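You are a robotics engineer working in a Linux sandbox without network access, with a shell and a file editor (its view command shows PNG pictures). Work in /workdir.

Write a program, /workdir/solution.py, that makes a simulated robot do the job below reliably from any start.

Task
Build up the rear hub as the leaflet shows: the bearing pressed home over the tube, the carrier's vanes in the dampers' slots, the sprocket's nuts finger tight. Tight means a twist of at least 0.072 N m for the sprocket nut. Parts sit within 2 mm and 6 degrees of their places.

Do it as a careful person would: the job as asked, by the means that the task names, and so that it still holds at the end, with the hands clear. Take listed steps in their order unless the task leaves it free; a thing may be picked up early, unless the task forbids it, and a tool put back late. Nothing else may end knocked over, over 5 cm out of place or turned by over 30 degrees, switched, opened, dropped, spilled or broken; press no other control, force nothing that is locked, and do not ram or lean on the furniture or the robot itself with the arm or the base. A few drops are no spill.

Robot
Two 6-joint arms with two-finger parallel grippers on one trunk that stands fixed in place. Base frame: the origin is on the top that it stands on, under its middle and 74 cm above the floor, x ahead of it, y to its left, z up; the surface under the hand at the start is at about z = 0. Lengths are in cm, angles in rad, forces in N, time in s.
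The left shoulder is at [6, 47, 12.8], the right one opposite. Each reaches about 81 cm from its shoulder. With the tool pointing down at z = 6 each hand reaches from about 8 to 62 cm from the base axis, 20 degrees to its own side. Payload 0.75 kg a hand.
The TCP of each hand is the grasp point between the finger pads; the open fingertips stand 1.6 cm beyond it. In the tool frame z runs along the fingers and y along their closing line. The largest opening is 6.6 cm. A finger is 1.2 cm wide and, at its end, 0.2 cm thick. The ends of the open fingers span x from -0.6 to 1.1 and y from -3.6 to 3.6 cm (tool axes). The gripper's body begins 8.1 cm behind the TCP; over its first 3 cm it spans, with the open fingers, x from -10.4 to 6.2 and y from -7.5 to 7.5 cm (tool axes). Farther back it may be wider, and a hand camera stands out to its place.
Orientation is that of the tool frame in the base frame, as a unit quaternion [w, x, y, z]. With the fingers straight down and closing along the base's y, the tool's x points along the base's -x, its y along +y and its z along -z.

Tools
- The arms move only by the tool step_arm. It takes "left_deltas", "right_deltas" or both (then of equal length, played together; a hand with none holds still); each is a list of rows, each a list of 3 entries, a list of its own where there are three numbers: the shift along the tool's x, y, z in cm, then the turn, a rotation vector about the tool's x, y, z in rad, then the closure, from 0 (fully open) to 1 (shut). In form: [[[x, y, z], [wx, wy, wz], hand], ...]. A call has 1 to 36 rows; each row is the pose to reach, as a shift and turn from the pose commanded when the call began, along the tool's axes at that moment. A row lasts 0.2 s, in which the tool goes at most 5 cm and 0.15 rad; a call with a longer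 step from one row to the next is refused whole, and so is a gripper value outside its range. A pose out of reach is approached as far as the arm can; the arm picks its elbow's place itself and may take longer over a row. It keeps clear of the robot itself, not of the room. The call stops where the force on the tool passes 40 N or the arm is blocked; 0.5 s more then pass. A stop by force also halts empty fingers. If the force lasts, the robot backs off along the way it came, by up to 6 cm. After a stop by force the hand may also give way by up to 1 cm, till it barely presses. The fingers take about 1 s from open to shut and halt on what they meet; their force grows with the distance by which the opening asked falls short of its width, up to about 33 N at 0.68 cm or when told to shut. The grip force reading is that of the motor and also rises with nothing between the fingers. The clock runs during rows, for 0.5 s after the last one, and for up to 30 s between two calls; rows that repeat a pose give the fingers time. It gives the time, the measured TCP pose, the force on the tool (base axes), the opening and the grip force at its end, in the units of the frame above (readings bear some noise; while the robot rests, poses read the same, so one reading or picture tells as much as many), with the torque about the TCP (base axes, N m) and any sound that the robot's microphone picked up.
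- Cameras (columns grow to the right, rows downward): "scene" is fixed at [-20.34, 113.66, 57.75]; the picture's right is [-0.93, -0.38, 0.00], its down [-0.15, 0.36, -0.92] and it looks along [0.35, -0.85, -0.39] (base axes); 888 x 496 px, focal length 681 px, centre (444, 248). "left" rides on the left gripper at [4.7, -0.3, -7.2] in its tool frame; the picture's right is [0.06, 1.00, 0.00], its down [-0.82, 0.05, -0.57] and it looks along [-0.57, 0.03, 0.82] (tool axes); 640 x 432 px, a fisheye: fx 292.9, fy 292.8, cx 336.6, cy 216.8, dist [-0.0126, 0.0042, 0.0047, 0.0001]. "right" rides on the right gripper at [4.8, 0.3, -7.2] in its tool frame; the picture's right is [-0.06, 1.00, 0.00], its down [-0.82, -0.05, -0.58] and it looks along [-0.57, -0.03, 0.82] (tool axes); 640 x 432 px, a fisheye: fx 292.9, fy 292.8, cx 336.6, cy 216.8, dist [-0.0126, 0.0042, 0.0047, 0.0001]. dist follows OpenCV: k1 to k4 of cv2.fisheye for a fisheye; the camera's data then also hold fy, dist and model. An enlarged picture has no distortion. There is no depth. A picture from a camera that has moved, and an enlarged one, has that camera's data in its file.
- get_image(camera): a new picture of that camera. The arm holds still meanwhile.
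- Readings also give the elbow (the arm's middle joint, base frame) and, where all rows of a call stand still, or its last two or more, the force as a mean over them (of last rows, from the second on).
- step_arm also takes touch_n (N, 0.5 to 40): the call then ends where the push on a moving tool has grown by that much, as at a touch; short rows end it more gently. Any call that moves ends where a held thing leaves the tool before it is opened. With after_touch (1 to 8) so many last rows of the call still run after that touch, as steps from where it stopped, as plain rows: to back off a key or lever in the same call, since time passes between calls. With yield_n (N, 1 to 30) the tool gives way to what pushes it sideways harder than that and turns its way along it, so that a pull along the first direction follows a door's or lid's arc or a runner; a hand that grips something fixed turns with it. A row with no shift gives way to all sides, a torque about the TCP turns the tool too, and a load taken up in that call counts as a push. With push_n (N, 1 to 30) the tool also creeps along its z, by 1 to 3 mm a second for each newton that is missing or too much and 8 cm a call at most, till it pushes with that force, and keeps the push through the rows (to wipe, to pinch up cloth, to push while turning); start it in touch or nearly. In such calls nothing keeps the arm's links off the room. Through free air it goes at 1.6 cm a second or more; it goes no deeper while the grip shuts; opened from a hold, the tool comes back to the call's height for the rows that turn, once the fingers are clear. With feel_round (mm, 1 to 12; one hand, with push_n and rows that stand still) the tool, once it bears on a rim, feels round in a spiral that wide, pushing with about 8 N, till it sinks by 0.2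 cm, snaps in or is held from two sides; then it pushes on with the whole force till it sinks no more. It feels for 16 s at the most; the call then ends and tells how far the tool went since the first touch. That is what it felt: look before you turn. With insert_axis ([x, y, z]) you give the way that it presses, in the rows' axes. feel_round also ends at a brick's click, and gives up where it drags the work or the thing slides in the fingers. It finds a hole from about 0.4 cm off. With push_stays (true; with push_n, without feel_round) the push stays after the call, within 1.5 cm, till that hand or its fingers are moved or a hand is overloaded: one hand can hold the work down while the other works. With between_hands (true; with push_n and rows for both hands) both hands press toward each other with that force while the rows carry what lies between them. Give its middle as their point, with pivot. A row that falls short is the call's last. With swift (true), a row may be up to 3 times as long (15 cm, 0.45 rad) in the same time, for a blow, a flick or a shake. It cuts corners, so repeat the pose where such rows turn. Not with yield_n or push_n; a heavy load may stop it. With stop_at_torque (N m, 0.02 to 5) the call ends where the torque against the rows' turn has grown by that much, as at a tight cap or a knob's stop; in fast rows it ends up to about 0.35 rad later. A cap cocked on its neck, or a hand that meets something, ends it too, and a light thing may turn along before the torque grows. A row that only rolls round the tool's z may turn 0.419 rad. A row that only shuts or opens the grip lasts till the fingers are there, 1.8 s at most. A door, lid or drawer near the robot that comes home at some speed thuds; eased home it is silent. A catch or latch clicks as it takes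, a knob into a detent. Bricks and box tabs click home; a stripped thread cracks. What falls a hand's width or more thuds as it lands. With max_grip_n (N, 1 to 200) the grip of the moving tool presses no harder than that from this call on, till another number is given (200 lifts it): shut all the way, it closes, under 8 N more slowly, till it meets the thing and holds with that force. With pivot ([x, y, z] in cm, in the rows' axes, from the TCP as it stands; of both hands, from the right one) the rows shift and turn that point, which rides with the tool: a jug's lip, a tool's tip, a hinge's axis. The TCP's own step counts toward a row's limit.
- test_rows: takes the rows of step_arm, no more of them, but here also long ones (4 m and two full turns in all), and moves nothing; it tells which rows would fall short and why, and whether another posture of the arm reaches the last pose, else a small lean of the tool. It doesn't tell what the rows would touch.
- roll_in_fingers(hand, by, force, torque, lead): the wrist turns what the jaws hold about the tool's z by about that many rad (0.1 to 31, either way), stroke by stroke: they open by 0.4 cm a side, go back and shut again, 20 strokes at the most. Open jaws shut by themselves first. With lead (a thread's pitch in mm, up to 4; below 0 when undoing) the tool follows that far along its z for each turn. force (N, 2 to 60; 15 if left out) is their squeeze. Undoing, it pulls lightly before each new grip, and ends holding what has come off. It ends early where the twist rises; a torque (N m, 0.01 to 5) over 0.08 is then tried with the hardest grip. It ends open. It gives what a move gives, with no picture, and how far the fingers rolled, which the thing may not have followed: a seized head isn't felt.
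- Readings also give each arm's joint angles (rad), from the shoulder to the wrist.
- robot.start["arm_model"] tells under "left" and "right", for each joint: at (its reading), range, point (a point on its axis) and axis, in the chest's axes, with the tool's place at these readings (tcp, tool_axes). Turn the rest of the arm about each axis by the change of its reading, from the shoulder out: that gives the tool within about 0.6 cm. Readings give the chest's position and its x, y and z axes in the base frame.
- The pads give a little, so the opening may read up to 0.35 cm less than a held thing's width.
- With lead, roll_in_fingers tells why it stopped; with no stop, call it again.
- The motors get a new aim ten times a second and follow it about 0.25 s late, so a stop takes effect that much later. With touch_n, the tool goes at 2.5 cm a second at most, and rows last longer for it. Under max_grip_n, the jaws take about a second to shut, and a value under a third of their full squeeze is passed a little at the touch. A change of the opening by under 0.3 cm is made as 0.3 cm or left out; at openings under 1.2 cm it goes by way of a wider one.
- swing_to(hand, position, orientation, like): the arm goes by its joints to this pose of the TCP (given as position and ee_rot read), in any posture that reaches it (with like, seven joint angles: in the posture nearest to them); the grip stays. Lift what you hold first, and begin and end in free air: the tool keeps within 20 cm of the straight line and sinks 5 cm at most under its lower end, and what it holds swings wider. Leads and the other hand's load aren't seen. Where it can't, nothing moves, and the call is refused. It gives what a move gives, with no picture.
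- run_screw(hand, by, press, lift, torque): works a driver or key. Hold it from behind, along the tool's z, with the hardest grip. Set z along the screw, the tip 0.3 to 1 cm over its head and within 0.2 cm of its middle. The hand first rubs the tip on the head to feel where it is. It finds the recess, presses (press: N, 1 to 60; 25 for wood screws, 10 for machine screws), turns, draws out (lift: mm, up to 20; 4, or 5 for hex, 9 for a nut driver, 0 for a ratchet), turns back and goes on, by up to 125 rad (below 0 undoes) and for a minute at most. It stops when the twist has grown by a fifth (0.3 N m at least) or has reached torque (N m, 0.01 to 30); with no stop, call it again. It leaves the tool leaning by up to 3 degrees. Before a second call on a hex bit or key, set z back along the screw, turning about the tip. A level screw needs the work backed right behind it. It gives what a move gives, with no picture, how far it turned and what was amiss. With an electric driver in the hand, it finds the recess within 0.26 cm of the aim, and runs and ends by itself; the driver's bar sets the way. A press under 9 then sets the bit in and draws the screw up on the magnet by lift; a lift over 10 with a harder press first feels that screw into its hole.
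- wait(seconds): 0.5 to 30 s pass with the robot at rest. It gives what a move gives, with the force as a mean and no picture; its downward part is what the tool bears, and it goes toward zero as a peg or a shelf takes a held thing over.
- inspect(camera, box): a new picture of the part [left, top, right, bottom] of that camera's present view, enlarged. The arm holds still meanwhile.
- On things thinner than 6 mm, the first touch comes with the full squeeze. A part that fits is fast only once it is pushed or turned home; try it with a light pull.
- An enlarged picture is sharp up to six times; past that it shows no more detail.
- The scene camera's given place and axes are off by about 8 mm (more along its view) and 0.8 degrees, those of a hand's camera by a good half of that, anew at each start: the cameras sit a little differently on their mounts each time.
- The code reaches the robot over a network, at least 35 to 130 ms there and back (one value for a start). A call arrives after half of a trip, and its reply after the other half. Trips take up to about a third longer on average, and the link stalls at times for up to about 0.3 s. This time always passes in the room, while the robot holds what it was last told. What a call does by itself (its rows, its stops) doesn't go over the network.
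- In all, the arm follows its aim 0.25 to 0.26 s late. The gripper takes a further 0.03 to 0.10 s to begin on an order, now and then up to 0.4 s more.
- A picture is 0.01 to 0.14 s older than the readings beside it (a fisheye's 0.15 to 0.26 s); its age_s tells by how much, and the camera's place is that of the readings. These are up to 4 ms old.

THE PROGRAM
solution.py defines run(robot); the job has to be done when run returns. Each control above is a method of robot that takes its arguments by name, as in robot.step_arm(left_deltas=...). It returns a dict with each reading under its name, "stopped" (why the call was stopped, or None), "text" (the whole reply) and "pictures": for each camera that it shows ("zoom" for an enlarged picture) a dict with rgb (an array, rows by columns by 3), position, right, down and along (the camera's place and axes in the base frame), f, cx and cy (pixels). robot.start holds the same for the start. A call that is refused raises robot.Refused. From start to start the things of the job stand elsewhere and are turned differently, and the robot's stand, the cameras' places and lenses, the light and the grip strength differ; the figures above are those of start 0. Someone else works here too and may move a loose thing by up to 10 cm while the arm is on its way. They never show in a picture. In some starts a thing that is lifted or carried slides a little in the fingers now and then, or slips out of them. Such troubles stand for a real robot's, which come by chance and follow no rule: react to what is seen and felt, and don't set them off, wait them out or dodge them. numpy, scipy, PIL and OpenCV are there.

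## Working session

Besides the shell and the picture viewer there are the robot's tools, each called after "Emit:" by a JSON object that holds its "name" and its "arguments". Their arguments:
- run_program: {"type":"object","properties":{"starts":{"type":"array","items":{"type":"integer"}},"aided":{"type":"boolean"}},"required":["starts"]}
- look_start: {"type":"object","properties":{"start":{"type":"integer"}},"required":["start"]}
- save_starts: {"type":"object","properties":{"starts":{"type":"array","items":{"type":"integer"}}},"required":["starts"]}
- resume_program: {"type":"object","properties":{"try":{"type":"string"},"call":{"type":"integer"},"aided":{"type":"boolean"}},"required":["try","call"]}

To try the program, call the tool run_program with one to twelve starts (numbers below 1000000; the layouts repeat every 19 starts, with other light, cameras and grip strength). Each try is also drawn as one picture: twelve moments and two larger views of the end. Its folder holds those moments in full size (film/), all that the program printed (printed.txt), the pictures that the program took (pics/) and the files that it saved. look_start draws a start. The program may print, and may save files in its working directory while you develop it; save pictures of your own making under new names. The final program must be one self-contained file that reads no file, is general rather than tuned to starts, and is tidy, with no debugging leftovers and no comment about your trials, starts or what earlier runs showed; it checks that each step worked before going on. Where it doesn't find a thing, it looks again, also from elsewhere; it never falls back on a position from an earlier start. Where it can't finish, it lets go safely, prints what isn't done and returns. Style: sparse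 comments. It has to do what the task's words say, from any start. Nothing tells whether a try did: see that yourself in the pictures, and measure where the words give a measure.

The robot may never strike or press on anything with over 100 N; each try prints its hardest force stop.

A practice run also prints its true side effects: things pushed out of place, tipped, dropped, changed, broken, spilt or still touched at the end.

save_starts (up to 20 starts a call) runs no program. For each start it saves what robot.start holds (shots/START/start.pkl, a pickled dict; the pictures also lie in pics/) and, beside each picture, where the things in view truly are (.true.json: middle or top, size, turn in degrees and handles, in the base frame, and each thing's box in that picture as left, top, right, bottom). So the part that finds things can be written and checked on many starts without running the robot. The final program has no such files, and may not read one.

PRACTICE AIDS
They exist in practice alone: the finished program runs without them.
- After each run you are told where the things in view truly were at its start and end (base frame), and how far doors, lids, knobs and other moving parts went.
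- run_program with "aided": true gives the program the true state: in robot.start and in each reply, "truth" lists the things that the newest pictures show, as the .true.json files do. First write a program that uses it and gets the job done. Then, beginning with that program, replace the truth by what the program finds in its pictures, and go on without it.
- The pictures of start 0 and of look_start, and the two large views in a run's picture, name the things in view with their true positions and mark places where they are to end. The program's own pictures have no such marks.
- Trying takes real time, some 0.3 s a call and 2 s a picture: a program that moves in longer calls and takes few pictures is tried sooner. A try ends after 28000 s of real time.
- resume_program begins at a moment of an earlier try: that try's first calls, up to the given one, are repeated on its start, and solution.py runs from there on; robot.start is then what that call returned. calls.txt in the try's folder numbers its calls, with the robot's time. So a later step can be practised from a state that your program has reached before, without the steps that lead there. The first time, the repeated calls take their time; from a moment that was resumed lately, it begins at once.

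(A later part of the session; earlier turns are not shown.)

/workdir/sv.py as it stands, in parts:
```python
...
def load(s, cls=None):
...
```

```bash
cd /workdir && cat > tmp/pl.py <<'EOF'
import pickle,glob,re,numpy as np
E=[]
for d in sorted(glob.glob('runs/04[127]_start*')+glob.glob('runs/03[5-7]_start*')):
    try: L=pickle.load(open(d+'/log.pkl','rb'))
    except Exception: continue
    lines=open(d+'/trace.txt').read().split('\n')
    for i,l in enumerate(lines):
        if 'PLAY' not in l: continue
        n=int(l.split()[0]); v=[float(x) for x in re.findall(r'-?\d+\.\d+',l)]
        t=L[n][2].get('truth')
        if not t: continue
        t=t['things'] if isinstance(t,dict) else t
        nuts=[x['centre'][:2] for x in t if 'nut' in x['name']]; hub=[x for x in t if 'hub' in x['name']]
        car=[x['centre'][:2] for x in t if 'carrier' in x['name'] or 'rear sprocket' in x['name']]
        if len(nuts)!=4 or not hub: continue
        c=np.mean(nuts+car[:1],0); h=np.array(hub[0]['centre'][:2])
        m=re.findall(r'-?\d+\.\d+',lines[i-1]); sc=[float(re.findall(r'-?\d+\.\d+',lines[i-k])[0]) for k in (3,2,1)]
        # hub frame heading: truth yaw modulo 90 is unknown, so try via logged yaw error
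        yaw=np.radians(hub[0]['yaw']); tv=h-c
        est=np.array(v[3:5]); best=None
        E.append((d,n,est,tv,yaw,sc,[np.array([float(x) for x in re.findall(r'-?\d+\.\d+',lines[i-k])][4:6]) for k in (2,1)],lines[i-1].split()[2]))
import collections
by=collections.defaultdict(list)
for e in E: by[e[0]].append(e)
R=lambda a:np.array([[np.cos(a),-np.sin(a)],[np.sin(a),np.cos(a)]])
errs=[];alt=[]
for d,es in by.items():
    k=min(range(4),key=lambda k:sum(np.sum((R(e[4]+k*np.pi/2)@e[2]-e[3])**2) for e in es))
    for e in es:
        M=R(e[4]+k*np.pi/2); err=M@e[2]-e[3]; errs.append(err); alt.append(M@e[6][1]-e[3])
        if np.hypot(*err)>0.085: print(d,e[1],e[7],'est',np.hypot(*e[2]).round(2),'true',np.hypot(*e[3]).round(2),'err',err.round(2),'spr-only',alt[-1].round(2),e[5])
    e=es[-1]
errs=np.array(errs);print(len(errs),errs.mean(0),errs.std(0),np.array(alt).std(0))
print(np.sort([np.hypot(*es[-1][3]) for es in by.values()]).round(2))
EOF
python3 tmp/pl.py
```

```text
runs/047_start409 650 l est 0.17 true 0.19 err [-0.01 -0.09] spr-only [-0.02 -0.08] [0.75, 0.61, 0.56]
runs/047_start416 711 r est 0.16 true 0.07 err [0.03 0.08] spr-only [ 0.01 -0.01] [0.78, 0.47, 0.54]
122 [ 0.00979553 -0.00388999] [0.02839626 0.03318874] [0.03531366 0.05491637]
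[0.   0.   0.   0.02 0.02 0.02 0.02 0.03 0.03 0.03 0.03 0.04 0.04 0.04
 0.04 0.04 0.04 0.04 0.06 0.06 0.06 0.06 0.06 0.06 0.06 0.06 0.07 0.07
 0.07 0.07 0.07 0.08 0.08 0.08 0.08 0.08 0.08 0.08 0.08 0.09 0.1  0.1
 0.1  0.1  0.1  0.11 0.11 0.12 0.12 0.12 0.12 0.12 0.12 0.12 0.12 0.12
 0.13 0.14 0.15 0.15 0.2 ]
```

```bash
cd /workdir && sed -i 's/^print(np.sort.*/print([(d,np.hypot(*es[-1][3]).round(2),es[-1][2]) for d,es in by.items() if np.hypot(*es[-1][3])>0.135])/' tmp/pl.py && python3 tmp/pl.py | tail -1; for s in 400 412; do echo == $s; grep -B9 -A9 'does not go in' runs/047_start$s/trace.txt | cut -c1-170; done; for s in 404 405; do echo == $s; grep -m1 -B6 -A9 'HITCH' runs/047_start$s/trace.txt | cut -c1-170; done
```

```text
[('runs/035_start238', np.float64(0.15), array([-0.01,  0.08])), ('runs/036_start255', np.float64(0.14), array([-0.03,  0.09])), ('runs/047_start405', np.float64(0.15), array([ 0.02, -0.1 ])), ('runs/047_start416', np.float64(0.2), array([-0.05, -0.11]))]
== 400
 132  GRASP tube right (19.77 -22.19 0.00 | 45.1 tilt 0.0) span 28 cost 0.0 q5 -0.1 w 1.55/3.4 tilt 0
 135    match r tube 0.80 n109 [-0.03 -0.17 -0.00 deg | -0.02 -0.01 0.30] true d(-0.1 0.0) z[0.0, 4.8] yaw 0 tilt 0
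 143    lower left -0.04 push 1.7
 144    grasped w 1.54 push 6.3 [0.00 0.00 0.00 deg | -0.12 0.00 0.08]
 147    held 0.12/0.76 slid 0.02 [-0.25 -0.12 -0.00 deg | -0.14 -0.01 0.08] w 1.54 true d(-0.2 0.0) z[8.3, 13.2] yaw 0 tilt 1
 148    match r hub 0.63 n338 [0.05 -0.07 -0.94 deg | -0.01 -0.08 0.09] true d(-0.2 -0.1) z[0.0, 7.1] yaw -5 tilt 0
 152    held 0.10/0.76 slid 0.01 [-0.22 -0.12 -0.00 deg | -0.14 -0.01 0.08] w 1.54 true d(-0.2 -0.0) z[6.2, 11.1] yaw 0 tilt 1
 154    lower left 2.74 push 10.9
 155    feel z 7.70 : it sank and bears again, or is held from two sides; the commanded pose is now t
 156 !! HITCH the tube does not go in
 156    lane (array([20.25 ,  1.305]), array([21.,  1.])) []
 158    held 0.12/0.74 slid 0.57 [-0.29 7.58 0.02 deg | -0.70 -0.01 0.12] w 1.54 true d(-0.3 0.0) z[9.0, 14.1] yaw 0 tilt 8
 159    match r hub 0.74 n341 [-0.05 -0.10 -5.66 deg | 0.00 -0.00 -0.02] true d(-0.2 -0.1) z[0.0, 7.1] yaw 0 tilt 0
 164    held 0.19/0.70 slid 0.01 [-0.29 7.51 0.02 deg | -0.69 -0.02 0.12] w 1.54 true d(-0.3 0.0) z[6.3, 11.1] yaw 0 tilt 0
 168    lower left 1.47 push 11.3
 169    feel z 5.95 : it sank and bears again, or is held from two sides; the commanded pose is now t
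 169    let go (20.23 1.35 2.56 | 78.4 tilt 1.1) hand tilt 9
 172    match r tube 0.91 n74 [-0.09 0.02 -0.01 deg | -0.13 0.04 0.32] true d(-0.3 0.1) z[1.0, 5.8] yaw 0 tilt 0
 172 STEP 2 insert ['bearing'] t 0
== 412
  72  GRASP tube left (6.46 -7.09 0.00 | 0.0 tilt 0.0) span 54 cost 0.0 q5 0.0 w 1.55/3.4 tilt 0
  74    match l tube 0.88 n109 [0.17 -0.67 0.00 deg | 0.01 -0.26 -0.22] true d(-0.9 -0.2) z[0.0, 4.8] yaw 0 tilt 0
  79    lower left -0.03 push 1.5
  80    grasped w 1.54 push 3.4 [0.00 0.00 0.00 deg | -0.02 0.00 0.21]
  83    held 0.22/0.78 slid 0.09 [0.18 0.19 0.01 deg | 0.02 0.00 0.13] w 1.54 true d(-0.8 -0.2) z[9.1, 14.0] yaw 0 tilt 1
  84    match l hub 0.74 n364 [-0.30 -0.14 0.18 deg | -0.05 -0.07 -0.29] true d(-0.8 -0.1) z[0.0, 7.1] yaw 0 tilt 0
  92    held 0.15/0.79 slid 0.00 [0.18 0.20 0.01 deg | 0.02 0.00 0.14] w 1.54 true d(-0.8 -0.2) z[5.8, 10.7] yaw 0 tilt 1
  93    lower left 2.58 push 6.4
  94    feel z 7.79  it sank and bears again, or is held from two sides; the commanded pose is now th
  95 !! HITCH the tube does not go in
  95    lane (array([20.13 , -0.054]), array([21.,  0.])) []
  97    held 0.15/0.78 slid 0.11 [0.36 1.63 0.01 deg | -0.09 0.01 0.14] w 1.54 true d(-0.7 -0.1) z[8.9, 13.8] yaw 0 tilt 1
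  98    match l hub 0.77 n351 [-0.33 -0.19 0.09 deg | 0.01 -0.02 0.01] true d(-0.8 -0.1) z[0.0, 7.1] yaw 0 tilt 0
 103    held 0.18/0.80 slid 0.01 [0.38 1.65 0.01 deg | -0.08 0.01 0.13] w 1.54 true d(-0.8 -0.2) z[6.2, 11.1] yaw 0 tilt 1
 107    lower left 1.43 push 10.9
 108    feel z 5.60  it sank and bears again, or is held from two sides; the commanded pose is now th
 108    let go (20.12 -0.07 2.32 | -71.6 tilt 0.6) hand tilt 2
 111    match l tube 0.90 n73 [0.32 0.13 0.00 deg | -0.13 -0.16 0.35] true d(-0.7 -0.2) z[1.0, 5.8] yaw 0 tilt 0
 111 STEP 2 insert ['bearing'] t 0
== 404
 156  GRASP hub left (41.41 7.90 0.00 | 19.1 tilt 0.0) span 53 cost 0.0 q5 -0.1 w 4.70/6.4 tilt 0
 158    match l hub 0.71 n451 [-0.11 0.42 -0.33 deg | -0.04 0.01 -0.01] true d(0.7 0.1) z[0.0, 7.1] yaw 0 tilt 0
 164    lower left 0.03 push 0.9
 165    grasped w 4.79 push 4.2 [0.00 0.00 -0.00 deg | 0.01 0.00 0.03]
 165    drag [-0.00 -0.00 0.00 deg | -10.09 -19.42 0.13]
 166    bear 0 z 6.17 [0.2, -2.3, 3.9]  
 168 !! HITCH stopped in row 6 (left hand): the held thing left the tool; the commanded pose is now the measured one
 170    lane (array([18.48 , -0.679]), array([21.,  0.])) []
 170  GRASP hub left (18.48 -0.68 0.00 | 19.0 tilt 0.0) span 49 cost 0.0 q5 -0.1 w 4.70/6.4 tilt 0
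 172    match l hub 0.06 n455 [-0.05 0.01 6.25 deg | 0.65 -1.07 -0.00] true d(5.6 0.6) z[0.0, 7.1] yaw 11 tilt 0
 172 !! HITCH the hub is not where it was
 172  LOOK FOR hub
 174    stock 1 missing ['nut']
 174    lane (array([24.155, -0.87 ]), array([24.155, -0.87 ])) []
 174  GRASP tube right (20.83 -24.25 0.00 | 0.0 tilt 0.0) span 27 cost 0.0 q5 -0.2 w 1.55/3.4 tilt 0
 177    match r tube 0.71 n108 [0.17 -0.35 0.00 deg | 0.07 -0.07 0.37] true d(0.6 0.3) z[0.0, 4.8] yaw 0 tilt 0
== 405
 126    lower left 0.53 push 9.3
 126    let go (15.95 -16.09 0.23 | 90.0 tilt 0.2) hand tilt 1
 128    lane (array([27.099,  6.009]), array([24., -1.])) []
 128  GRASP hub left (27.10 6.01 0.00 | 10.0 tilt 0.0) span 46 cost 0.0 q5 -0.2 w 4.70/6.4 tilt 0
 131    match l hub 0.66 n447 [-0.08 0.15 -0.01 deg | 0.02 -0.05 0.01] true d(0.4 0.0) z[0.0, 7.1] yaw -0 tilt 0
 141    lower left 0.07 push -0.5
 142 !! HITCH the fingers have not got the hub
 144    lane (array([27.13 ,  5.963]), array([24., -1.])) []
 144  GRASP hub left (27.13 5.96 0.01 | 10.0 tilt 0.0) span 46 cost 0.0 q5 -0.5 w 4.70/6.4 tilt 0
 146    match l hub 0.06 n448 [0.01 0.04 4.88 deg | 1.77 1.53 -0.01] true d(0.9 3.8) z[0.0, 7.1] yaw -7 tilt 0
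 146 !! HITCH the hub is not where it was
 146  LOOK FOR hub
 148    stock 1 missing ['nut']
 148    lane (array([29.154, 11.59 ]), array([24., -1.])) []
 148  GRASP hub left (29.15 11.59 0.00 | 7.5 tilt 0.0) span 42 cost 0.0 q5 -0.3 w 4.70/6.4 tilt 0
 150    match l hub 0.65 n450 [-0.03 0.15 0.10 deg | -0.06 -0.05 0.01] true d(0.4 0.1) z[0.0, 7.1] yaw 0 tilt 0
```

```bash
cd /workdir && cat mk.sh && wc -l src/*.py && grep -n "0.135" src/*.py && diff -r src src_v8
```

```text
#!/bin/bash
# mk.sh extra...  builds solution.py from src + extras
cd /workdir; cat src/[a-y]_*.py "$@" > solution.py; python3 -m py_compile solution.py
   357 src/a_geom.py
   206 src/b_view.py
    77 src/c_kin.py
   244 src/d_arm.py
    37 src/e_cal.py
   320 src/f_table.py
    73 src/g_grips.py
   345 src/h_bench.py
   421 src/i_job.py
  2080 total
src/i_job.py:368:            if norm(move[3:]) + BOLT_CIRCLE * abs(move[2]) < 0.135 + 0.008 * trims:
diff -r src/d_arm.py src_v8/d_arm.py
160d159
<         self.bear(0, 1)
```

```bash
cd /workdir && cat src/i_job.py
```

```text
# ---------------------------------------------------------------- the job

TIGHT = 0.15  # N m: the 0.072 asked for, and a margin for the wrist's friction
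BETWEEN_TIPS = frame((0.32, 0, 0))


class Job(Bench):
    def __init__(self, robot):
        super().__init__(robot)
        self.views, self.leaflet_views, self.refused = [], [], robot.Refused

    def survey(self):
        """Finds the large parts, calibrates the arms on them, and then finds the rest."""
        for arm in self.arms:
            self.park(arm)
        for arm in self.arms:
            if not arm.finger_matches:
                arm.find_mount()
        for arm in self.arms:
            self.travel(arm, arm.aloft(0.72, 30, 0.9))
            self.leaflet_views.append(arm.look(box=(122, 0, 550, 428)))
            self.views += self.sweep(arm, self.SWEEPS[self.failures % 2])
        sightings = self.large_sightings(self.views)
        if not all(t.known for t in (self.hub, self.carrier, self.sprocket)):
            raise Hitch('hub, carrier and sprocket are not all to be seen')
        sightings = calibrate(self.arms, sightings)
        self.find_leaflet(self.leaflet_views)
        for arm in self.arms[::-1]:
            sightings += self.close_sightings(arm)
        calibrate(self.arms, sightings)
        self.find_stand(self.views)
        self.take_stock(self.views)
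        self.views, self.leaflet_views = [], []
        for arm in self.arms:
            if not all(t.known for t in self.things):
                self.take_stock(self.sweep(arm, self.SWEEPS[1]))

    def close_sightings(self, arm):
        nearest = min((self.hub, self.carrier, self.sprocket), key=lambda t: abs(arm.span(t.pose) - 36))
        sightings = []
        for thing, twist in ((self.hub, 0), (nearest, 1.4), (nearest, 0), (nearest, -1.4)):
            H = self.vantage(arm, np.r_[thing.xy, thing.top], 21, twist)
            if H is not None:
                self.travel(arm, H)
                view = arm.look(thing.bounds(1.5))
                match = self.match(view, thing, 1.5, (0.05, 0.05, 0.1, 1, 1, 1))
                if match.score > 0.55:
                    sightings.append((view, thing, match))
        return sightings

    def hub_lane(self):
        """Where the hub is best worked on, and which things are in the way there."""
        here = self.hub.xy
        grid = np.array([here] + [(x, y) for x in range(21, 46) for y in range(-20, 21)])
        cost = 0.05 * norm(grid - here, axis=1) + 1.5 * np.maximum(21 - grid[:, 0], 0)
        cost[1:] += 1
        loose = [t for t in self.loose() if t.known]
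        for arm, other in (self.arms, self.arms[::-1]):
            own = [t.shape for t in loose if other.span(t.pose) > max(arm.span(t.pose), 52)]
            nearer = arm.span(self.hub.pose) < other.span(self.hub.pose)
            if own or nearer and all(other.span(t.pose) > 52 for t in loose):
                limit = 49.5 if DAMPER in own else 52
                cost += 1.5 * np.maximum(norm(grid - arm.links.shoulder[:2], axis=1) - limit, 0) ** 1.5
        for nut in self.loose(NUT):
            if nut.dropped:
                cost += 3 * np.maximum(12 - norm(grid - nut.xy, axis=1), 0)
        movable = {}
        for thing in (t for t in self.standing() if not t.fitted):
            touching, distance = HUB.radius + thing.shape.radius, norm(thing.xy - here)
            fixed = thing.shape in (STAND, SPROCKET)
            stuck = not fixed and distance < touching + 8 and not self.plan([thing])
            if stuck:
                thing.room = max(thing.room, distance - touching + 2.5)
            blocks = ((off_segment(thing.xy, here, grid) < min(touching + 1.2, distance - 0.1))
                      | (norm(grid - thing.xy, axis=1) < touching + max(thing.room, 6 * thing.askew)))
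            if fixed or stuck or thing.askew:
                cost += 100 * blocks
            else:
                cost += (6 if thing.shape is CARRIER else 2.5) * blocks
                movable[thing] = blocks
        best = cost.argmin()
        return (here, grid[best]), [t for t, blocks in movable.items() if blocks[best]]

    def settle_hub(self):
        """Slides the hub, which is too heavy to lift, to where the arms that have parts for it reach it well."""
        thing = self.carrier if self.carrier.fitted else self.hub
        for _ in range(8):
            if not self.crown.known:
                self.look_for([self.crown])
            lane, blockers = self.hub_lane()
            move = frame((*lane[1] - lane[0], 0))
            way = norm(move[:3, 3]) > 1.5 and self.plan(
                [thing], lambda _, arm, grip: 0.1 * max(arm.span(move @ thing.pose), arm.span(thing.pose)), move[:3, 3])
            if not (way or blockers):
                return
            self.empty_hands(lane)
            if blockers:
                self.shift(blockers, lane)
            else:
                self.slide(move, *way)

    def empty_hands(self, lane=None):
        for arm in self.arms:
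            if arm.load:
                self.set_down(arm, lane)

    def slide(self, move, thing, arm, grip, pose):
        self.grasp(thing, arm, grip, pose)
        held = inv(arm.hand) @ thing.pose
        try:
            arm.drag(move @ arm.hand)
        finally:
            self.place(thing, levelled(arm.hand @ held, thing.rest))
        arm.rise(self.clearance(thing, arm.hand))
        self.sight(arm, self.crown, 2.5)

    def recover(self):
        """Stands what has been dropped upright on the table again, unless it fell into its place."""
        for _ in range(16):
            strays = [t for t in self.loose() if t.dropped or t.askew]
            if not strays:
                return
            self.empty_hands()
            stray = min(strays, key=lambda t: t.known)
            if not self.crown.known:
                self.look_for([self.crown])
            if stray.shape is NUT and not stray.known:
                if not self.locate(stray, np.r_[stray.xy, 4]):
                    self.settle_hub()
                    self.look_for([stray])
            elif not stray.known:
                self.look_for([stray])
            elif self.plan([stray]):
                self.shift([stray])
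            elif stray.points[:, 2].min() > 1:
                self.press_peak(stray)
            else:
                self.settle_hub()
                self.shift([stray])
        raise Hitch('a dropped part cannot be stood upright')

    def press_peak(self, thing):
        """Presses a fingertip on the highest point of a part that lies cocked."""
        def over(arm, dz):
            peak = thing.points[thing.points[:, 2].argmax()]
            peak[:2] += 0.2 * unit(thing.xy - peak[:2])
            return upright(*peak + dz * UP, arm.bearing(thing.pose)) @ BETWEEN_TIPS
        arm = self.upright_arm(lambda arm: [over(arm, 2)], 0.1)
        arm.set_opening(0.1)
        self.travel(arm, over(arm, 5.5))
        self.sight(arm, thing)
        goal = over(arm, 0.6)
        thing.lose(thing.pose)
        arm.line_up(goal)
        arm.lower(goal[2, 3] - 1.6)
        arm.bear(16, 3)
        arm.bear(0, 2)
        arm.rise(5)

    def best_seat(self, arm, grip, shape):
        base, places = self.seats(shape)
        cost, pose = self.easiest(arm, [base.pose @ P for P in places], grip, self.stack, FITS[shape].entry + 3)
        return cost, base, places[0] if pose is None else inv(base.pose) @ pose

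    def fetch(self, shape):
        """Returns the arm that holds a part of this shape, picking one up if need be."""
        for _ in range(4):
            for arm in self.arms:
                if (arm.load and arm.load.shape is shape and self.failures % 3 < 2
                        and self.best_seat(arm, arm.hold, shape)[0] < np.inf):
                    return arm
            self.empty_hands()
            self.recover()
            if not any(t.known for t in self.loose(shape)):
                self.look_for(self.loose(shape))
            things = [t for t in self.loose(shape) if t.known]
            way = self.plan(things, lambda _, arm, grip: self.best_seat(arm, grip, shape)[0])
            if way:
                self.pick(*way)
                return way[1]
            self.shift(things)
        raise Hitch(f'the {shape.name} cannot be brought to the hub')

    def glance_past(self, arm, hover):
        """Checks the hub from beside it, as a wide load hides it from above."""
        asides = [hover @ frame((-2, side * 13.5, 2)) for side in (-1, 1)]
        asides = [H for H in asides if self.effort(arm, H, arm.width, rise=0) < np.inf]
        if asides:
            self.travel(arm, min(asides, key=lambda H: apart(H, arm.hand)))
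            self.sight(arm, self.hub)

    def insert(self, shape, count=1):
        """Puts a part of this shape in its place, unless that many are in already."""
        self.recover()
        if sum(t.fitted for t in self.things if t.shape is shape) >= count:
            return
        if not self.crown.known or shape is TUBE or self.failures:
            self.settle_hub()
        fit, arm = FITS[shape], self.fetch(shape)
        thing = arm.load
        _, base, place = self.best_seat(arm, arm.hold, shape)

        def goal(dz):
            return raised(base.pose @ place @ inv(arm.held), dz)
        if shape is CARRIER:
            self.glance_past(arm, goal(fit.entry + 3))
        self.travel(arm, goal(fit.entry + 3))
        self.sight_load(arm)
        if shape is not CARRIER:
            self.sight(arm, self.crown)
        for _ in range(3):
            if self.effort(arm, goal(fit.entry), arm.width, self.stack) == np.inf:
                raise Hitch(f'the {shape.name} cannot be put in from this grip')
            arm.line_up(goal(fit.entry), arm.held[:3, 3])
            if self.sight_load(arm) < 0.08:
                break
        arm.lower(goal(fit.lowest)[2, 3], 0.35 if shape in (NUT, BEARING) else 0.5)
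        if arm.height > goal(fit.sure)[2, 3]:
            arm.feel_round()
        if arm.height > goal(fit.inside)[2, 3]:
            arm.rise(fit.entry + 1)
            raise Hitch(f'the {shape.name} does not go in')
        self.let_go(arm)
        thing.seat(base, place)
        if shape is not NUT:
            self.check_seat(arm, thing)

    def check_seat(self, arm, thing):
        """Looks whether a part that has been let go lies down in its seat, and not cocked on its edge."""
        shape, view = thing.shape, arm.look(thing.bounds(1.0))
        C, covers = inv(view.pose) @ thing.pose, self.covers(view, thing)
        matches = [self.match(view, thing, 0.4, (0.005, 0.005, 0.04, 0.2, 0.2, 0.12))]
        matches += [view.fit(shape, C @ nudge((*polar(lean, k * PI / 4), 0, 0, 0, 0.6 * lean * shape.radius)),
                             (0.05, 0.05, 0.04, 0.25, 0.25, 0.25), covers, (12, 8, 5, 3, 2, 1.5))
                    for lean, ways in ((0, 1), (0.1, 8), (0.2, 8), (0.3, 8)) for k in range(ways)]
        best = max(matches, key=lambda m: m.score + 0.06 * thing.seated(m.pose, C))
        if best.score < 0.45 or not thing.seated(best.pose, C):
            thing.lose(thing.pose)
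            raise Hitch(f'the {shape.name} is not in its seat')

    def upright_arm(self, poses, opening):
        """The arm that most easily takes all these poses over the assembly."""
        costs = [max(self.effort(arm, H, opening, self.stack) for H in poses(arm)) + 0.5 * arm.parked
                 for arm in self.arms]
        if min(costs) == np.inf:
            raise Hitch('no arm gets straight over the hub')
        return self.arms[int(np.argmin(costs))]

    def heard(self, sound):
        return any(sound in arm.sounds for arm in self.arms)

    def press_bearing(self):
        """Presses on the outer ring with both fingertips, harder and harder, till it snaps home."""
        def over(arm):
            yaw = arm.bearing(self.hub.pose) + 0.5 * self.failures
            return upright(*self.hub.xy, self.hub.top, yaw) @ BETWEEN_TIPS
        if not self.hub.known or self.failures:
            self.settle_hub()
        arm = self.upright_arm(lambda arm: [over(arm)], 3.0)
        arm.set_opening(3.0)
        self.travel(arm, raised(over(arm), 5))
        self.sight(arm, self.hub)
        arm.line_up(raised(over(arm), 0.7))
        arm.lower(self.hub.top - 0.3)
        for force in (12, 22, 30, 36, 47, 57)[:4 + self.failures // 2]:
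            if not self.heard('snap'):
                arm.bear(force, 2)
        arm.bear(0, 2)
        arm.rise(5)
        if not self.heard('snap'):
            raise Hitch('the bearing has not snapped home')

    def sight_nut(self, arm, nut):
        """Looks how a nut's flats are turned; returns how far it stands off the sprocket."""
        view, floor = arm.look(nut.bounds(1.2)), self.sprocket.pose[2, 3] + SPROCKET.height
        matches = []
        for nut.rest in floor + np.linspace(0, NUT_TRAVEL, 4):
            matches.append(self.match(view, nut, 0.15, (0.006, 0.006, 0.4, 0.05, 0.05, 0.15)))
        match = max(matches, key=lambda m: m.score)
        if match.score < 0.45:
            nut.lose(nut.pose)
            raise Hitch('the nut is not on its stud')
        seen = view.pose @ match.pose
        gap = np.clip(seen[2, 3] - floor, 0, NUT_TRAVEL)
        nut.pose, nut.rest = upright(*nut.xy, floor + gap, heading(seen)), self.sprocket.top + gap
        return gap

    def tighten(self, nut):
        """Runs a nut down its stud in strokes of five flats, till the wrist feels it tight."""
        stroke, grip = 5 * PI / 3, Grip(upright(z=0.4, yaw=PI / 2), NUT_FLATS, 2.6)
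        if not self.crown.known or self.failures:
            self.settle_hub()
        arm = self.upright_arm(lambda arm: [H for H in turned(nut.pose @ grip.pose, 12)
                                            if abs(arm.links.joints(H)[5]) < 2.7], grip.opening)

        def start():
            return min((T @ grip.pose for T in turned(nut.pose, 6)),
                       key=lambda H: abs(arm.links.joints(H)[5] - arm.zero[5] + 2.3))
        arm.set_opening(grip.opening)
        self.travel(arm, raised(upright(*nut.xy, nut.rest, heading(start())), 4.2))
        self.sight(arm, self.sprocket)
        gap, goal, total = self.sight_nut(arm, nut), start(), 0.0
        arm.line_up(raised(goal, 0.5))
        arm.lower(goal[2, 3])
        arm.bear(0, 1)
        while total < 55:
            if not arm.pinch(grip):
                raise Hitch('the fingers have not got the nut')
            before, left = arm.q[5], gap * 2 * PI / THREAD_LEAD - total
            if self.turn_nut(arm, min(stroke, 2.85 - before), 0.24 if left > 11 else 0.16):
                break
            back = PI / 3 * np.floor((arm.q[5] + 2.85) / (PI / 3))
            total += arm.q[5] - before
            arm.jaws(grip.opening)
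            height = goal[2, 3] - min(gap, (total + 2) * THREAD_LEAD / (2 * PI))
            arm.roll(-back, 0.4, sink=0.8 * (arm.height - height))
        arm.jaws(grip.opening)
        arm.rise(4)
        if total >= 55:
            raise Hitch('the nut does not get tight')
        nut.pose, nut.rest, nut.tight = raised(nut.pose, -gap), self.sprocket.top, True

    @staticmethod
    def turn_nut(arm, angle, pace):
        """Turns the held nut by this much at most, in short steps once it resists; True if it got tight."""
        end = arm.q[5] + angle
        while arm.q[5] < end - 0.1:
            arm.roll(end - arm.q[5], pace, stop_at_torque=0.1, may_stop=True)
            if not arm.stopped and arm.twist < 0.08:
                break
            for k in range(8):
                arm.roll(0.07, 0.1)
                if abs(arm.width - NUT_FLATS) > 0.2:
                    raise Hitch('the fingers have slipped off the nut')
                if arm.twist > TIGHT:
                    return True
                if k > 2 and arm.twist < 0.06 or arm.q[5] > 2.95:
                    break
        return False

    def fit_nut(self, count):
        self.insert(NUT, count)
        self.tighten(next(t for t in self.stack if t.shape is NUT and not t.tight))

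    def carrier_play(self):
        """Looks from the side which turn and shift, in the hub's frame, would centre carrier and sprocket on it."""
        for arm in sorted(self.arms, key=lambda arm: arm.parked != self.failures % 2):
            H = self.vantage(arm, np.r_[self.hub.xy, 6], 23, leans=(0.5, 0.65, 0.35))
            if H is not None:
                arm.set_opening(arm.OPEN)
                self.travel(arm, H)
                view = self.sight(arm, self.sprocket, 1.2, (0.02, 0.02, 0.1, 1, 1, 0.4))
                level = (1e-4, 1e-4, 0.03, 0.2, 0.2, 1e-3)
                carrier, hub = (self.match(view, t, 0.3, level) for t in (self.carrier, self.hub))
                if min(carrier.score, hub.score) > 0.4:
                    off = offset(self.hub.pose, view.pose @ carrier.pose @ inv(self.carrier.pose) @ self.hub.pose)
                    return (offset(self.hub.pose, view.pose @ hub.pose) - off / 2) * (0, 0, 1, 1, 1, 0)
        raise Hitch('it does not show how the carrier sits')

    def centre_carrier(self):
        """Takes up what the carrier has shifted within its play on the dampers."""
        if not self.crown.known or self.failures:
            self.settle_hub()
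        for trims in range(6):
            move = self.carrier_play()
            if norm(move[3:]) + BOLT_CIRCLE * abs(move[2]) < 0.135 + 0.008 * trims:
                return
            way = self.plan([self.carrier])
            if not way:
                break
            arm, goal = way[1], self.grasp(*way) @ inv(self.carrier.pose) @ self.hub.pose @ nudge(move)
            self.sight(arm, self.sprocket, 0.4)
            arm.ease(goal @ inv(self.hub.pose) @ arm.hand)
            arm.rise(4)
        raise Hitch('the carrier does not stay centred')

    def regroup(self):
        """Frees a hand that grips something by mistake, and lifts it clear."""
        for arm in self.arms:
            if not arm.parked:
                if not arm.load and arm.closure == 1:
                    arm.jaws(arm.width + 1)
                if arm.height < self.crown.top + 3:
                    arm.rise(3)

    def attempt(self, name, step, *arguments):
        """Tries a step till it works and reports what hinders it; False if it never does."""
        hitches = []
        while len(hitches) < 14 and sum(isinstance(hitch, Missing) for hitch in hitches) < 2:
            self.failures = len(hitches)
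            try:
                if hitches:
                    self.regroup()
                step(*arguments)
                return True
            except (Hitch, self.refused, ValueError) as hitch:
                print(f'{name}: {hitch}')
                hitches.append(hitch)
        return False

    def stand_down(self):
        self.regroup()
        self.empty_hands()
        for arm in self.arms:
            self.park(arm)


def run(robot):
    job = Job(robot)
    steps = [('finding the parts', job.survey), ('tube', job.insert, TUBE), ('bearing', job.insert, BEARING),
             ('pressing the bearing', job.press_bearing),
             *((f'damper {n}', job.insert, DAMPER, n) for n in range(1, 5)),
             ('carrier', job.insert, CARRIER), ('sprocket', job.insert, SPROCKET),
             *((f'nut {n}', job.fit_nut, n) for n in range(1, 5)), ('centring the carrier', job.centre_carrier)]
    for k, step in enumerate(steps):
        if not job.attempt(*step):
            print('Not done:', ', '.join(name for name, *_ in steps[k:]))
            break
    job.attempt('clearing the hands', job.stand_down)
```

```bash
cd /workdir && cat src/d_arm.py && cat src/g_grips.py
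```

```text
class Hitch(Exception):
    """Something didn't go as planned, and the step has to be tried afresh."""


class Unclear(Hitch):
    """A picture doesn't show how a part sits in the fingers."""


class Missing(Hitch):
    """A search of the whole table has not found a part."""


class Arm:
    """One arm, steered by where its hand truly is: the joints' zero errors and their play are allowed for."""
    PLAY = np.array([2.5, 12, 7.5, 2, 2, 2]) / 1000
    STIFFNESS = np.array([400, 370, 250, 100, 100, 100])
    OPEN = 6.6

    def __init__(self, robot, side):
        self.robot, self.side = robot, side
        self.links = Linkage(robot.start['arm_model'][side], robot.start['chest position'])
        self.zero, self.slack, self.closure = np.zeros(6), np.zeros(6), 0.0
        self.load = self.grip = self.held = None
        self.parked, self.sounds = False, ''
        self.note(robot.start)
        self.lens = View(robot.start['pictures'][side])
        self.mount = self.nominal_mount = inv(self.hand) @ self.lens.told
        self.finger_matches = []

    def note(self, reply):
        w, x, y, z = reply[self.side + '_ee_rot']
        tool = frame(reply[self.side + '_position'], Rotation.from_quat([x, y, z, w]).as_matrix())
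        self.q = self.links.joints(tool @ TIP)
        self.width, self.push = reply[self.side + '_width'], reply[self.side + '_contact_force'][2]
        self.twist, self.stopped = reply[self.side + '_moment'][2], reply.get('stopped')
        self.sounds += str(reply.get('heard') or '')

    @property
    def hand(self):
        return self.links.hand(self.q + self.zero)

    @property
    def height(self):
        return self.hand[2, 3]

    @property
    def hold(self):
        """The grip as it is now, with any sliding of the load."""
        return Grip(inv(self.held), self.grip.width, self.grip.opening)

    def camera(self, q):
        return self.links.hand(q + self.zero) @ self.mount

    def reaches(self, H):
        q = self.links.joints(H) - self.zero
        return bool(((q > self.links.LOW) & (q < self.links.HIGH)).all())

    def bearing(self, T):
        return np.arctan2(*(T[:2, 3] - self.links.shoulder[:2])[::-1])

    def span(self, T):
        return norm(T[:2, 3] - self.links.shoulder[:2])

    def aloft(self, inward, span, lean=0.0):
        """A pose high over the table, swung that far from straight ahead towards the other arm."""
        return self.links.on_course([-np.sign(self.links.shoulder[1]) * inward, span, 11.5, 0, -lean, 0])

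    def path(self, start, goal, pace):
        a, b = self.links.course(start), self.links.course(goal)
        d = b - a
        travel = norm([d[0] * max(a[1], b[1]), d[1], d[2]])
        turn = norm(d[3:5]) + abs(d[0] + d[5])
        n = max(travel / pace, turn / 0.13)
        ramp = np.r_[0.35, 0.7] if n > 3 else np.zeros(0)
        steps = np.r_[ramp, np.ones(int(np.ceil(max(n - 2 * ramp.sum(), 1)))), ramp[::-1]]
        return [self.links.on_course(a + d * t) for t in np.cumsum(steps) / steps.sum()]

    def send(self, rows, may_stop=False, **options):
        rows = [[list(map(float, r[3:])), list(map(float, r[:3])), float(self.closure)] for r in rows]
        self.note(self.robot.step_arm(**{self.side + '_deltas': rows}, **options))
        if self.stopped:
            self.slack = np.zeros(6)
        if self.load and self.width < max(self.grip.width - 0.6, self.grip.width / 2):
            lost, self.load = self.load, None
            lost.lose(self.hand @ self.held)
            raise Hitch(f'the {lost.shape.name} slipped out of the fingers')
        if self.stopped and not may_stop:
            raise Hitch(self.stopped)

    def follow(self, poses, hold=1):
        """Plays hand poses as rows, each joint being led by its play in the direction that it moves."""
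        poses = list(poses)
        while poses:
            before = latest = self.q
            slack, rows = self.slack, []
            origin = last = self.links.hand(before + slack) @ TIP
            while poses and len(rows) < 28:
                aim = self.links.joints(poses.pop(0)) - self.zero
                moves = abs(aim - latest) > self.PLAY / 5 + 0.0005
                slack, latest = np.where(moves, np.sign(aim - latest) * self.PLAY, slack), np.where(moves, aim, latest)
                step = offset(last, self.links.hand(aim + slack) @ TIP)
                n = int(max(norm(step[:3]) / 0.145, norm(step[3:]) / 4.7)) + 1
                rows += [offset(origin, last @ nudge(step * (k + 1) / n)) for k in range(n)]
                last = last @ nudge(step)
            self.send((rows + rows[-1:] * hold)[:36])
            moved = abs(self.q - before) > 0.003
            self.slack = np.where(moved, slack, np.clip(aim + slack - self.q, -self.PLAY, self.PLAY))

    def move(self, *goals, pace=4.0, hold=1):
        poses = [self.hand]
        for goal in goals:
            poses += self.path(poses[-1], goal, pace)
        self.follow(poses[1:], hold)

    def rise(self, dz, pace=1.5, along=UP):
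        self.move(raised(self.hand, dz, along), pace=pace)

    def line_up(self, goal, point=(0, 0, 0), along=UP):
        """Comes down to just over the goal, so that every large joint ends turning one way, and trims the rest."""
        self.move(frame((*polar(0.65, self.bearing(goal) + PI / 2), 0)) @ raised(goal, 2.6, along), pace=3, hold=0)
        self.move(raised(goal, 1.7, along), raised(goal, 0.7, along), pace=0.5)
        for trims in range(7):
            H = self.hand
            here = put(H, point)
            over = here[2] - put(goal, point)[2]
            miss = put(raised(goal, over, along), point) - here
            if norm(miss) < 0.05 and over < 0.45 or trims == 6:
                break
            bend = np.clip(miss[:2] @ polar(1, self.bearing(H)), -0.15, 0.15) / self.links.palm
            trimmed = frame(here + miss) @ leaning(bend, self.bearing(H)) @ frame(-here) @ H
            self.move(raised(trimmed, -0.4 * max(over, 0), along), pace=0.5)
        if norm(miss) > 0.25:
            raise Hitch('the hand does not get to its place')

    def lower(self, z, step=0.45, along=UP):
        """Goes down to a height in short steps, and stops early where it touches something."""
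        least = self.push
        for _ in range(int((self.height - z) / step) + 6):
            left = self.height - z
            if left < 0.08 or self.push > least + 3.5:
                return
            least = min(least + 0.7, self.push)
            self.rise(-min(step, left - 0.1 * (left > 0.4)), 0.4, along)

    def bear(self, force, rows):
        """Leads the joints by as much as they give under a straight downward push of this force."""
        before, slack, tip = self.q, self.slack, self.links.hand(self.q)[2, 3]
        levers = np.array([tip - self.links.hand(before + 1e-4 * e)[2, 3] for e in np.eye(6)]) * 100
        lead = force * levers / self.STIFFNESS
        origin = self.links.hand(before + slack) @ TIP
        aims = [before + slack + (lead - slack) * min(k / rows, 1) for k in range(1, rows + 3)]
        self.send([offset(origin, self.links.hand(aim) @ TIP) for aim in aims], may_stop=True)
        if not self.stopped:
            self.slack = lead + before - self.q

    def drag(self, goal):
        """Works the hand level to a place, against the friction of what it grips, and lets go."""
        self.bear(0, 1)
        for _ in range(3):
            H = self.hand
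            rest = (goal - H)[:3, 3] * (1, 1, 0)
            if norm(rest) < 0.5:
                break
            parts = np.linspace(0, 1, min(int(norm(rest) / 0.7) + 2, 35))
            aims = [self.links.joints(frame(t * rest) @ H) - self.zero + self.slack for t in (*parts[1:], 1)]
            origin = self.links.hand(self.q + self.slack) @ TIP
            self.send([offset(origin, self.links.hand(aim) @ TIP) for aim in aims])
            self.slack = aims[-1] - self.q
        before = self.q
        self.jaws(self.grip.opening)
        self.slack += before - self.q
        self.bear(0, 3)

    def ease(self, goal):
        """Takes the weight of what the hand grips, sets it down at a pose close by, and lets go."""
        self.bear(-6.5, 3)
        self.slack = np.zeros(6)
        for _ in range(3):
            self.move(raised(goal, 0.22), pace=0.5)
            if apart(goal, self.hand) < 0.05:
                break
        self.move(goal, pace=0.5)
        self.jaws(self.grip.opening)

    def feel_round(self):
        """Bearing lightly on a rim, circles till the held part sinks."""
        down = -(self.hand @ TIP)[2, :3]
        self.send([np.zeros(6)] * 2, may_stop=True, push_n=5, feel_round=3, insert_axis=down.tolist())

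    def roll(self, angle, pace, sink=0.0, **options):
        n = int(abs(angle) / pace) + 1
        self.send([np.r_[0, 0, angle, 0, 0, sink] * min(k / n, 1) for k in range(1, n + 3)], **options)

    def set_opening(self, width):
        self.closure = np.clip(1 - width / self.OPEN, 0, 1)

    def jaws(self, width):
        self.set_opening(width)
        self.send([np.zeros(6)])

    def pinch(self, grip, sure=True):
        """Shuts the fingers, and again a little higher if they met something else; True if the width is right."""
        leeway = np.clip(0.1 * grip.width, 0.12, 0.2) if sure else 0.4
        self.jaws(0)
        if sure and self.width > grip.width + leeway:
            self.jaws(grip.opening)
            self.rise(0.18)
            self.jaws(0)
        return abs(self.width - grip.width) < leeway

    def look(self, points=None, box=(176, 0, 496, 320)):
        """An enlarged picture, of these places if any are given, with the fingers masked."""
        if points is not None:
            uv = self.lens.pixels(put(inv(self.camera(self.q)), points))
            low, high = uv.min(0), uv.max(0)
            half = np.clip((high - low).max() / 2, 54, 214)
            middle = np.clip((low + high) / 2, half, self.lens.size - half)
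            box = [*(middle - half), *(middle + half)]
        view = View(self.robot.inspect(camera=self.side, box=[int(v) for v in box])['pictures']['zoom'])
        view.arm, view.q, view.pose = self, self.q, self.camera(self.q)
        view.load = self.load and (self.load.shape, inv(self.mount) @ self.held)
        for side in (-1, 1) if self.finger_matches else ():
            view.block(put(inv(self.mount), finger_body(self.width, side)))
        return view

    def find_mount(self):
        """Finds how the camera sits on the hand from pictures of the fingers."""
        views = []
        for width in (1.0, 3.6, self.OPEN):
            self.jaws(width)
            views.append((self.look(box=(186, 70, 486, 370)), finger_edges(self.width)))
        view, shape = views[1]
        starts = [C for depth in (-1.4, -0.7, 0, 0.7, 1.4)
                  for C in view.seek(shape, frame((0, 0, depth)) @ inv(self.nominal_mount), 1.6)]
        tries = [[v.fit(s, C, [0.015] * 3 + [0.5] * 3, reaches=(12, 8, 5, 3, 2, 1.5)) for v, s in views]
                 for C in starts]
        best = max(tries, key=lambda matches: sum(m.score for m in matches))
        if min(m.score for m in best) < 0.45:
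            raise Hitch('the fingers do not show clearly')
        info = sum(m.info for m in best) + np.diag([4e3] * 3 + [1] * 3)
        pull = sum(m.info @ offset(best[1].pose, m.pose) for m in best)
        self.mount, self.finger_matches = inv(best[1].pose @ nudge(np.linalg.solve(info, pull))), best


# ---------------------------------------------------------------- handling

RAIL = np.array([(x, y, h) for x in (-3.2, 2.4) for y in (-7.5, -3.7, 0, 3.7, 7.5) for h in (8, 10.5)])
HOUSING = np.array([(-6.4, y, h) for y in (-1.2, 1.2) for h in (7.7, 10.3)]
                   + [(x, y, h) for x in (6, 11.5) for y in (-2.3, 2.3) for h in (9.7, 15.5)]
                   + [(x, y, h) for x in (-3.3, 3.3) for y in (-3.3, 3.3) for h in (16, 24)])
FINGER = np.array([(x, y, h) for h in (0, 0.3, 0.7, 1.2, 1.8, 2.6, 3.6, 4.8, 6) for y in (0.1 * h, 0.2 + 0.48 * h)
                   for x in (-min(0.75 + 0.6 * h, 0.85 + 0.22 * h), -0.3, 0.13 + 0.38 * h)])


def hand_points(width):
    finger = FINGER + (0, width / 2, 0)
    return np.vstack([RAIL, HOUSING, finger, finger * (1, -1, 1)])


def slant(H):
    """The way up, per unit of height, that keeps between the open fingers."""
    along = UP - H[:3, 1] * H[2, 1]
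    return along / max(along[2], 0.3)


class Grip:
    """A way to hold a part: the hand's pose in the part's frame, the width held and the opening to come with."""

    def __init__(self, pose, width, opening, cost=0.0):
        self.pose, self.width, self.opening, self.cost = pose, width, opening, cost


@cache
def upright_grips(shape):
    """Grips on a standing part that also serve for fitting it."""
    jaws = {
        TUBE: [(upright(z=3.4), 1.55, 3.4, 0)],
        BEARING: [(upright(z=0.7), 3.55, 5.2, 0)],
        DAMPER: [entry for s in (-1, 1) for flip in (0, PI) for entry in (
            (upright(-0.14, 1.72 * s, 1.55, 0.443 * s + PI / 2 + flip), 2.98, 4.8, 0),
            (upright(0.42, 2.15 * s, 1.7, flip), 3.05, 3.8, 3))],
        CARRIER: [(upright(z=3.35, yaw=k * PI / 12), 3.5, 5.0, 0) for k in range(6)],
        SPROCKET: [(upright(3.46, 0, 0.2, s * PI / 2), 1.15, 2.0, 0) for s in (-1, 1)],
        NUT: [(upright(z=0.42, yaw=PI / 2), NUT_FLATS, 2.8, 0)],
        HUB: [(upright(z=6.2, yaw=k * PI / 12), 4.7, 6.4, 0) for k in range(6)]
        + [(upright(6.1, 0, 5.1, s * PI / 2), 0.55, 2.2, 3) for s in (-1, 1)],
    }[shape]
    return [Grip(T @ leaning(lean) @ frame((0.2 if shape is NUT else 0.25, 0, 0)), width, opening, cost + 4 * abs(lean))
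            for T, width, opening, cost in jaws for lean in (0, 0.15, -0.15, 0.3, -0.3, 0.5, -0.5, 0.7)]


@cache
def all_round_grips(shape):
    """Grips from every side, for a part that lies askew."""
    def faces(x, y, z):
        return frame((x, y, z), rot((PI / 2, 0, 0)))
    jaws = {
        TUBE: [(upright(z=z), 1.55, 0) for z in (1.1, 2.4, 3.7)] + [(faces(0, 0, 2.4), 4.7, 3)],
        BEARING: [(upright(z=0.6), 3.55, 0), (upright(z=0.75), 3.55, 0.5), (faces(1.2, 0, 0.6), 1.1, 2)],
        DAMPER: [entry for s in (-1, 1) for entry in (
            (upright(-0.14, 1.72 * s, 1.5, 0.443 * s + PI / 2), 2.98, 0), (upright(0.42, 2.15 * s, 1.5), 3.05, 2),
            (faces(0.1, 1.7 * s, 1.2), 2.3, 1), (faces(0.4, 2.7 * s, 1.2), 2.3, 2))],
        CARRIER: [(upright(z=3.9, yaw=k * PI / 12), 3.47, 0) for k in range(6)]
        + [(upright(3.5, 0, 0.6), 0.7, 3), (faces(4.2, 4.2, 1.45), 1.6, 3), (faces(5.5, 2.3, 1.45), 1.6, 3)],
        SPROCKET: [(upright(3.46, 0, 0.3, PI / 2), 1.12, 0),
                   (faces(6.4, 0, 0.3), 0.5, 3), (faces(4.3, 4.3, 0.3), 0.5, 3)],
        NUT: [(upright(z=0.7, yaw=PI / 2), NUT_FLATS, 0), (upright(z=0.45), 1.55, 1),
              (upright(z=0.2, yaw=PI / 2), 1.6, 2), (faces(0, 0, 0.52), 0.95, 2)],
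    }[shape]
    grips = [Grip(T @ leaning(lean) @ upright(0, 0, -depth, flip) @ frame((0.28, 0, 0)), width, width + gape,
                  cost + 2 * (0.6 - depth) + 1.5 * (1.4 - gape))
             for T, width, cost in jaws for lean in np.arange(24) * PI / 12 for flip in (0, PI)
             for depth in (0.6, 0.25, -0.1) for gape in (1.4, 0.8)]
    return [grip for grip in grips if shape.gap(put(grip.pose, hand_points(grip.width + 0.15))).min() > -0.06
            and shape.gap(put(grip.pose, hand_points(grip.opening))).min() > 0.15]
```

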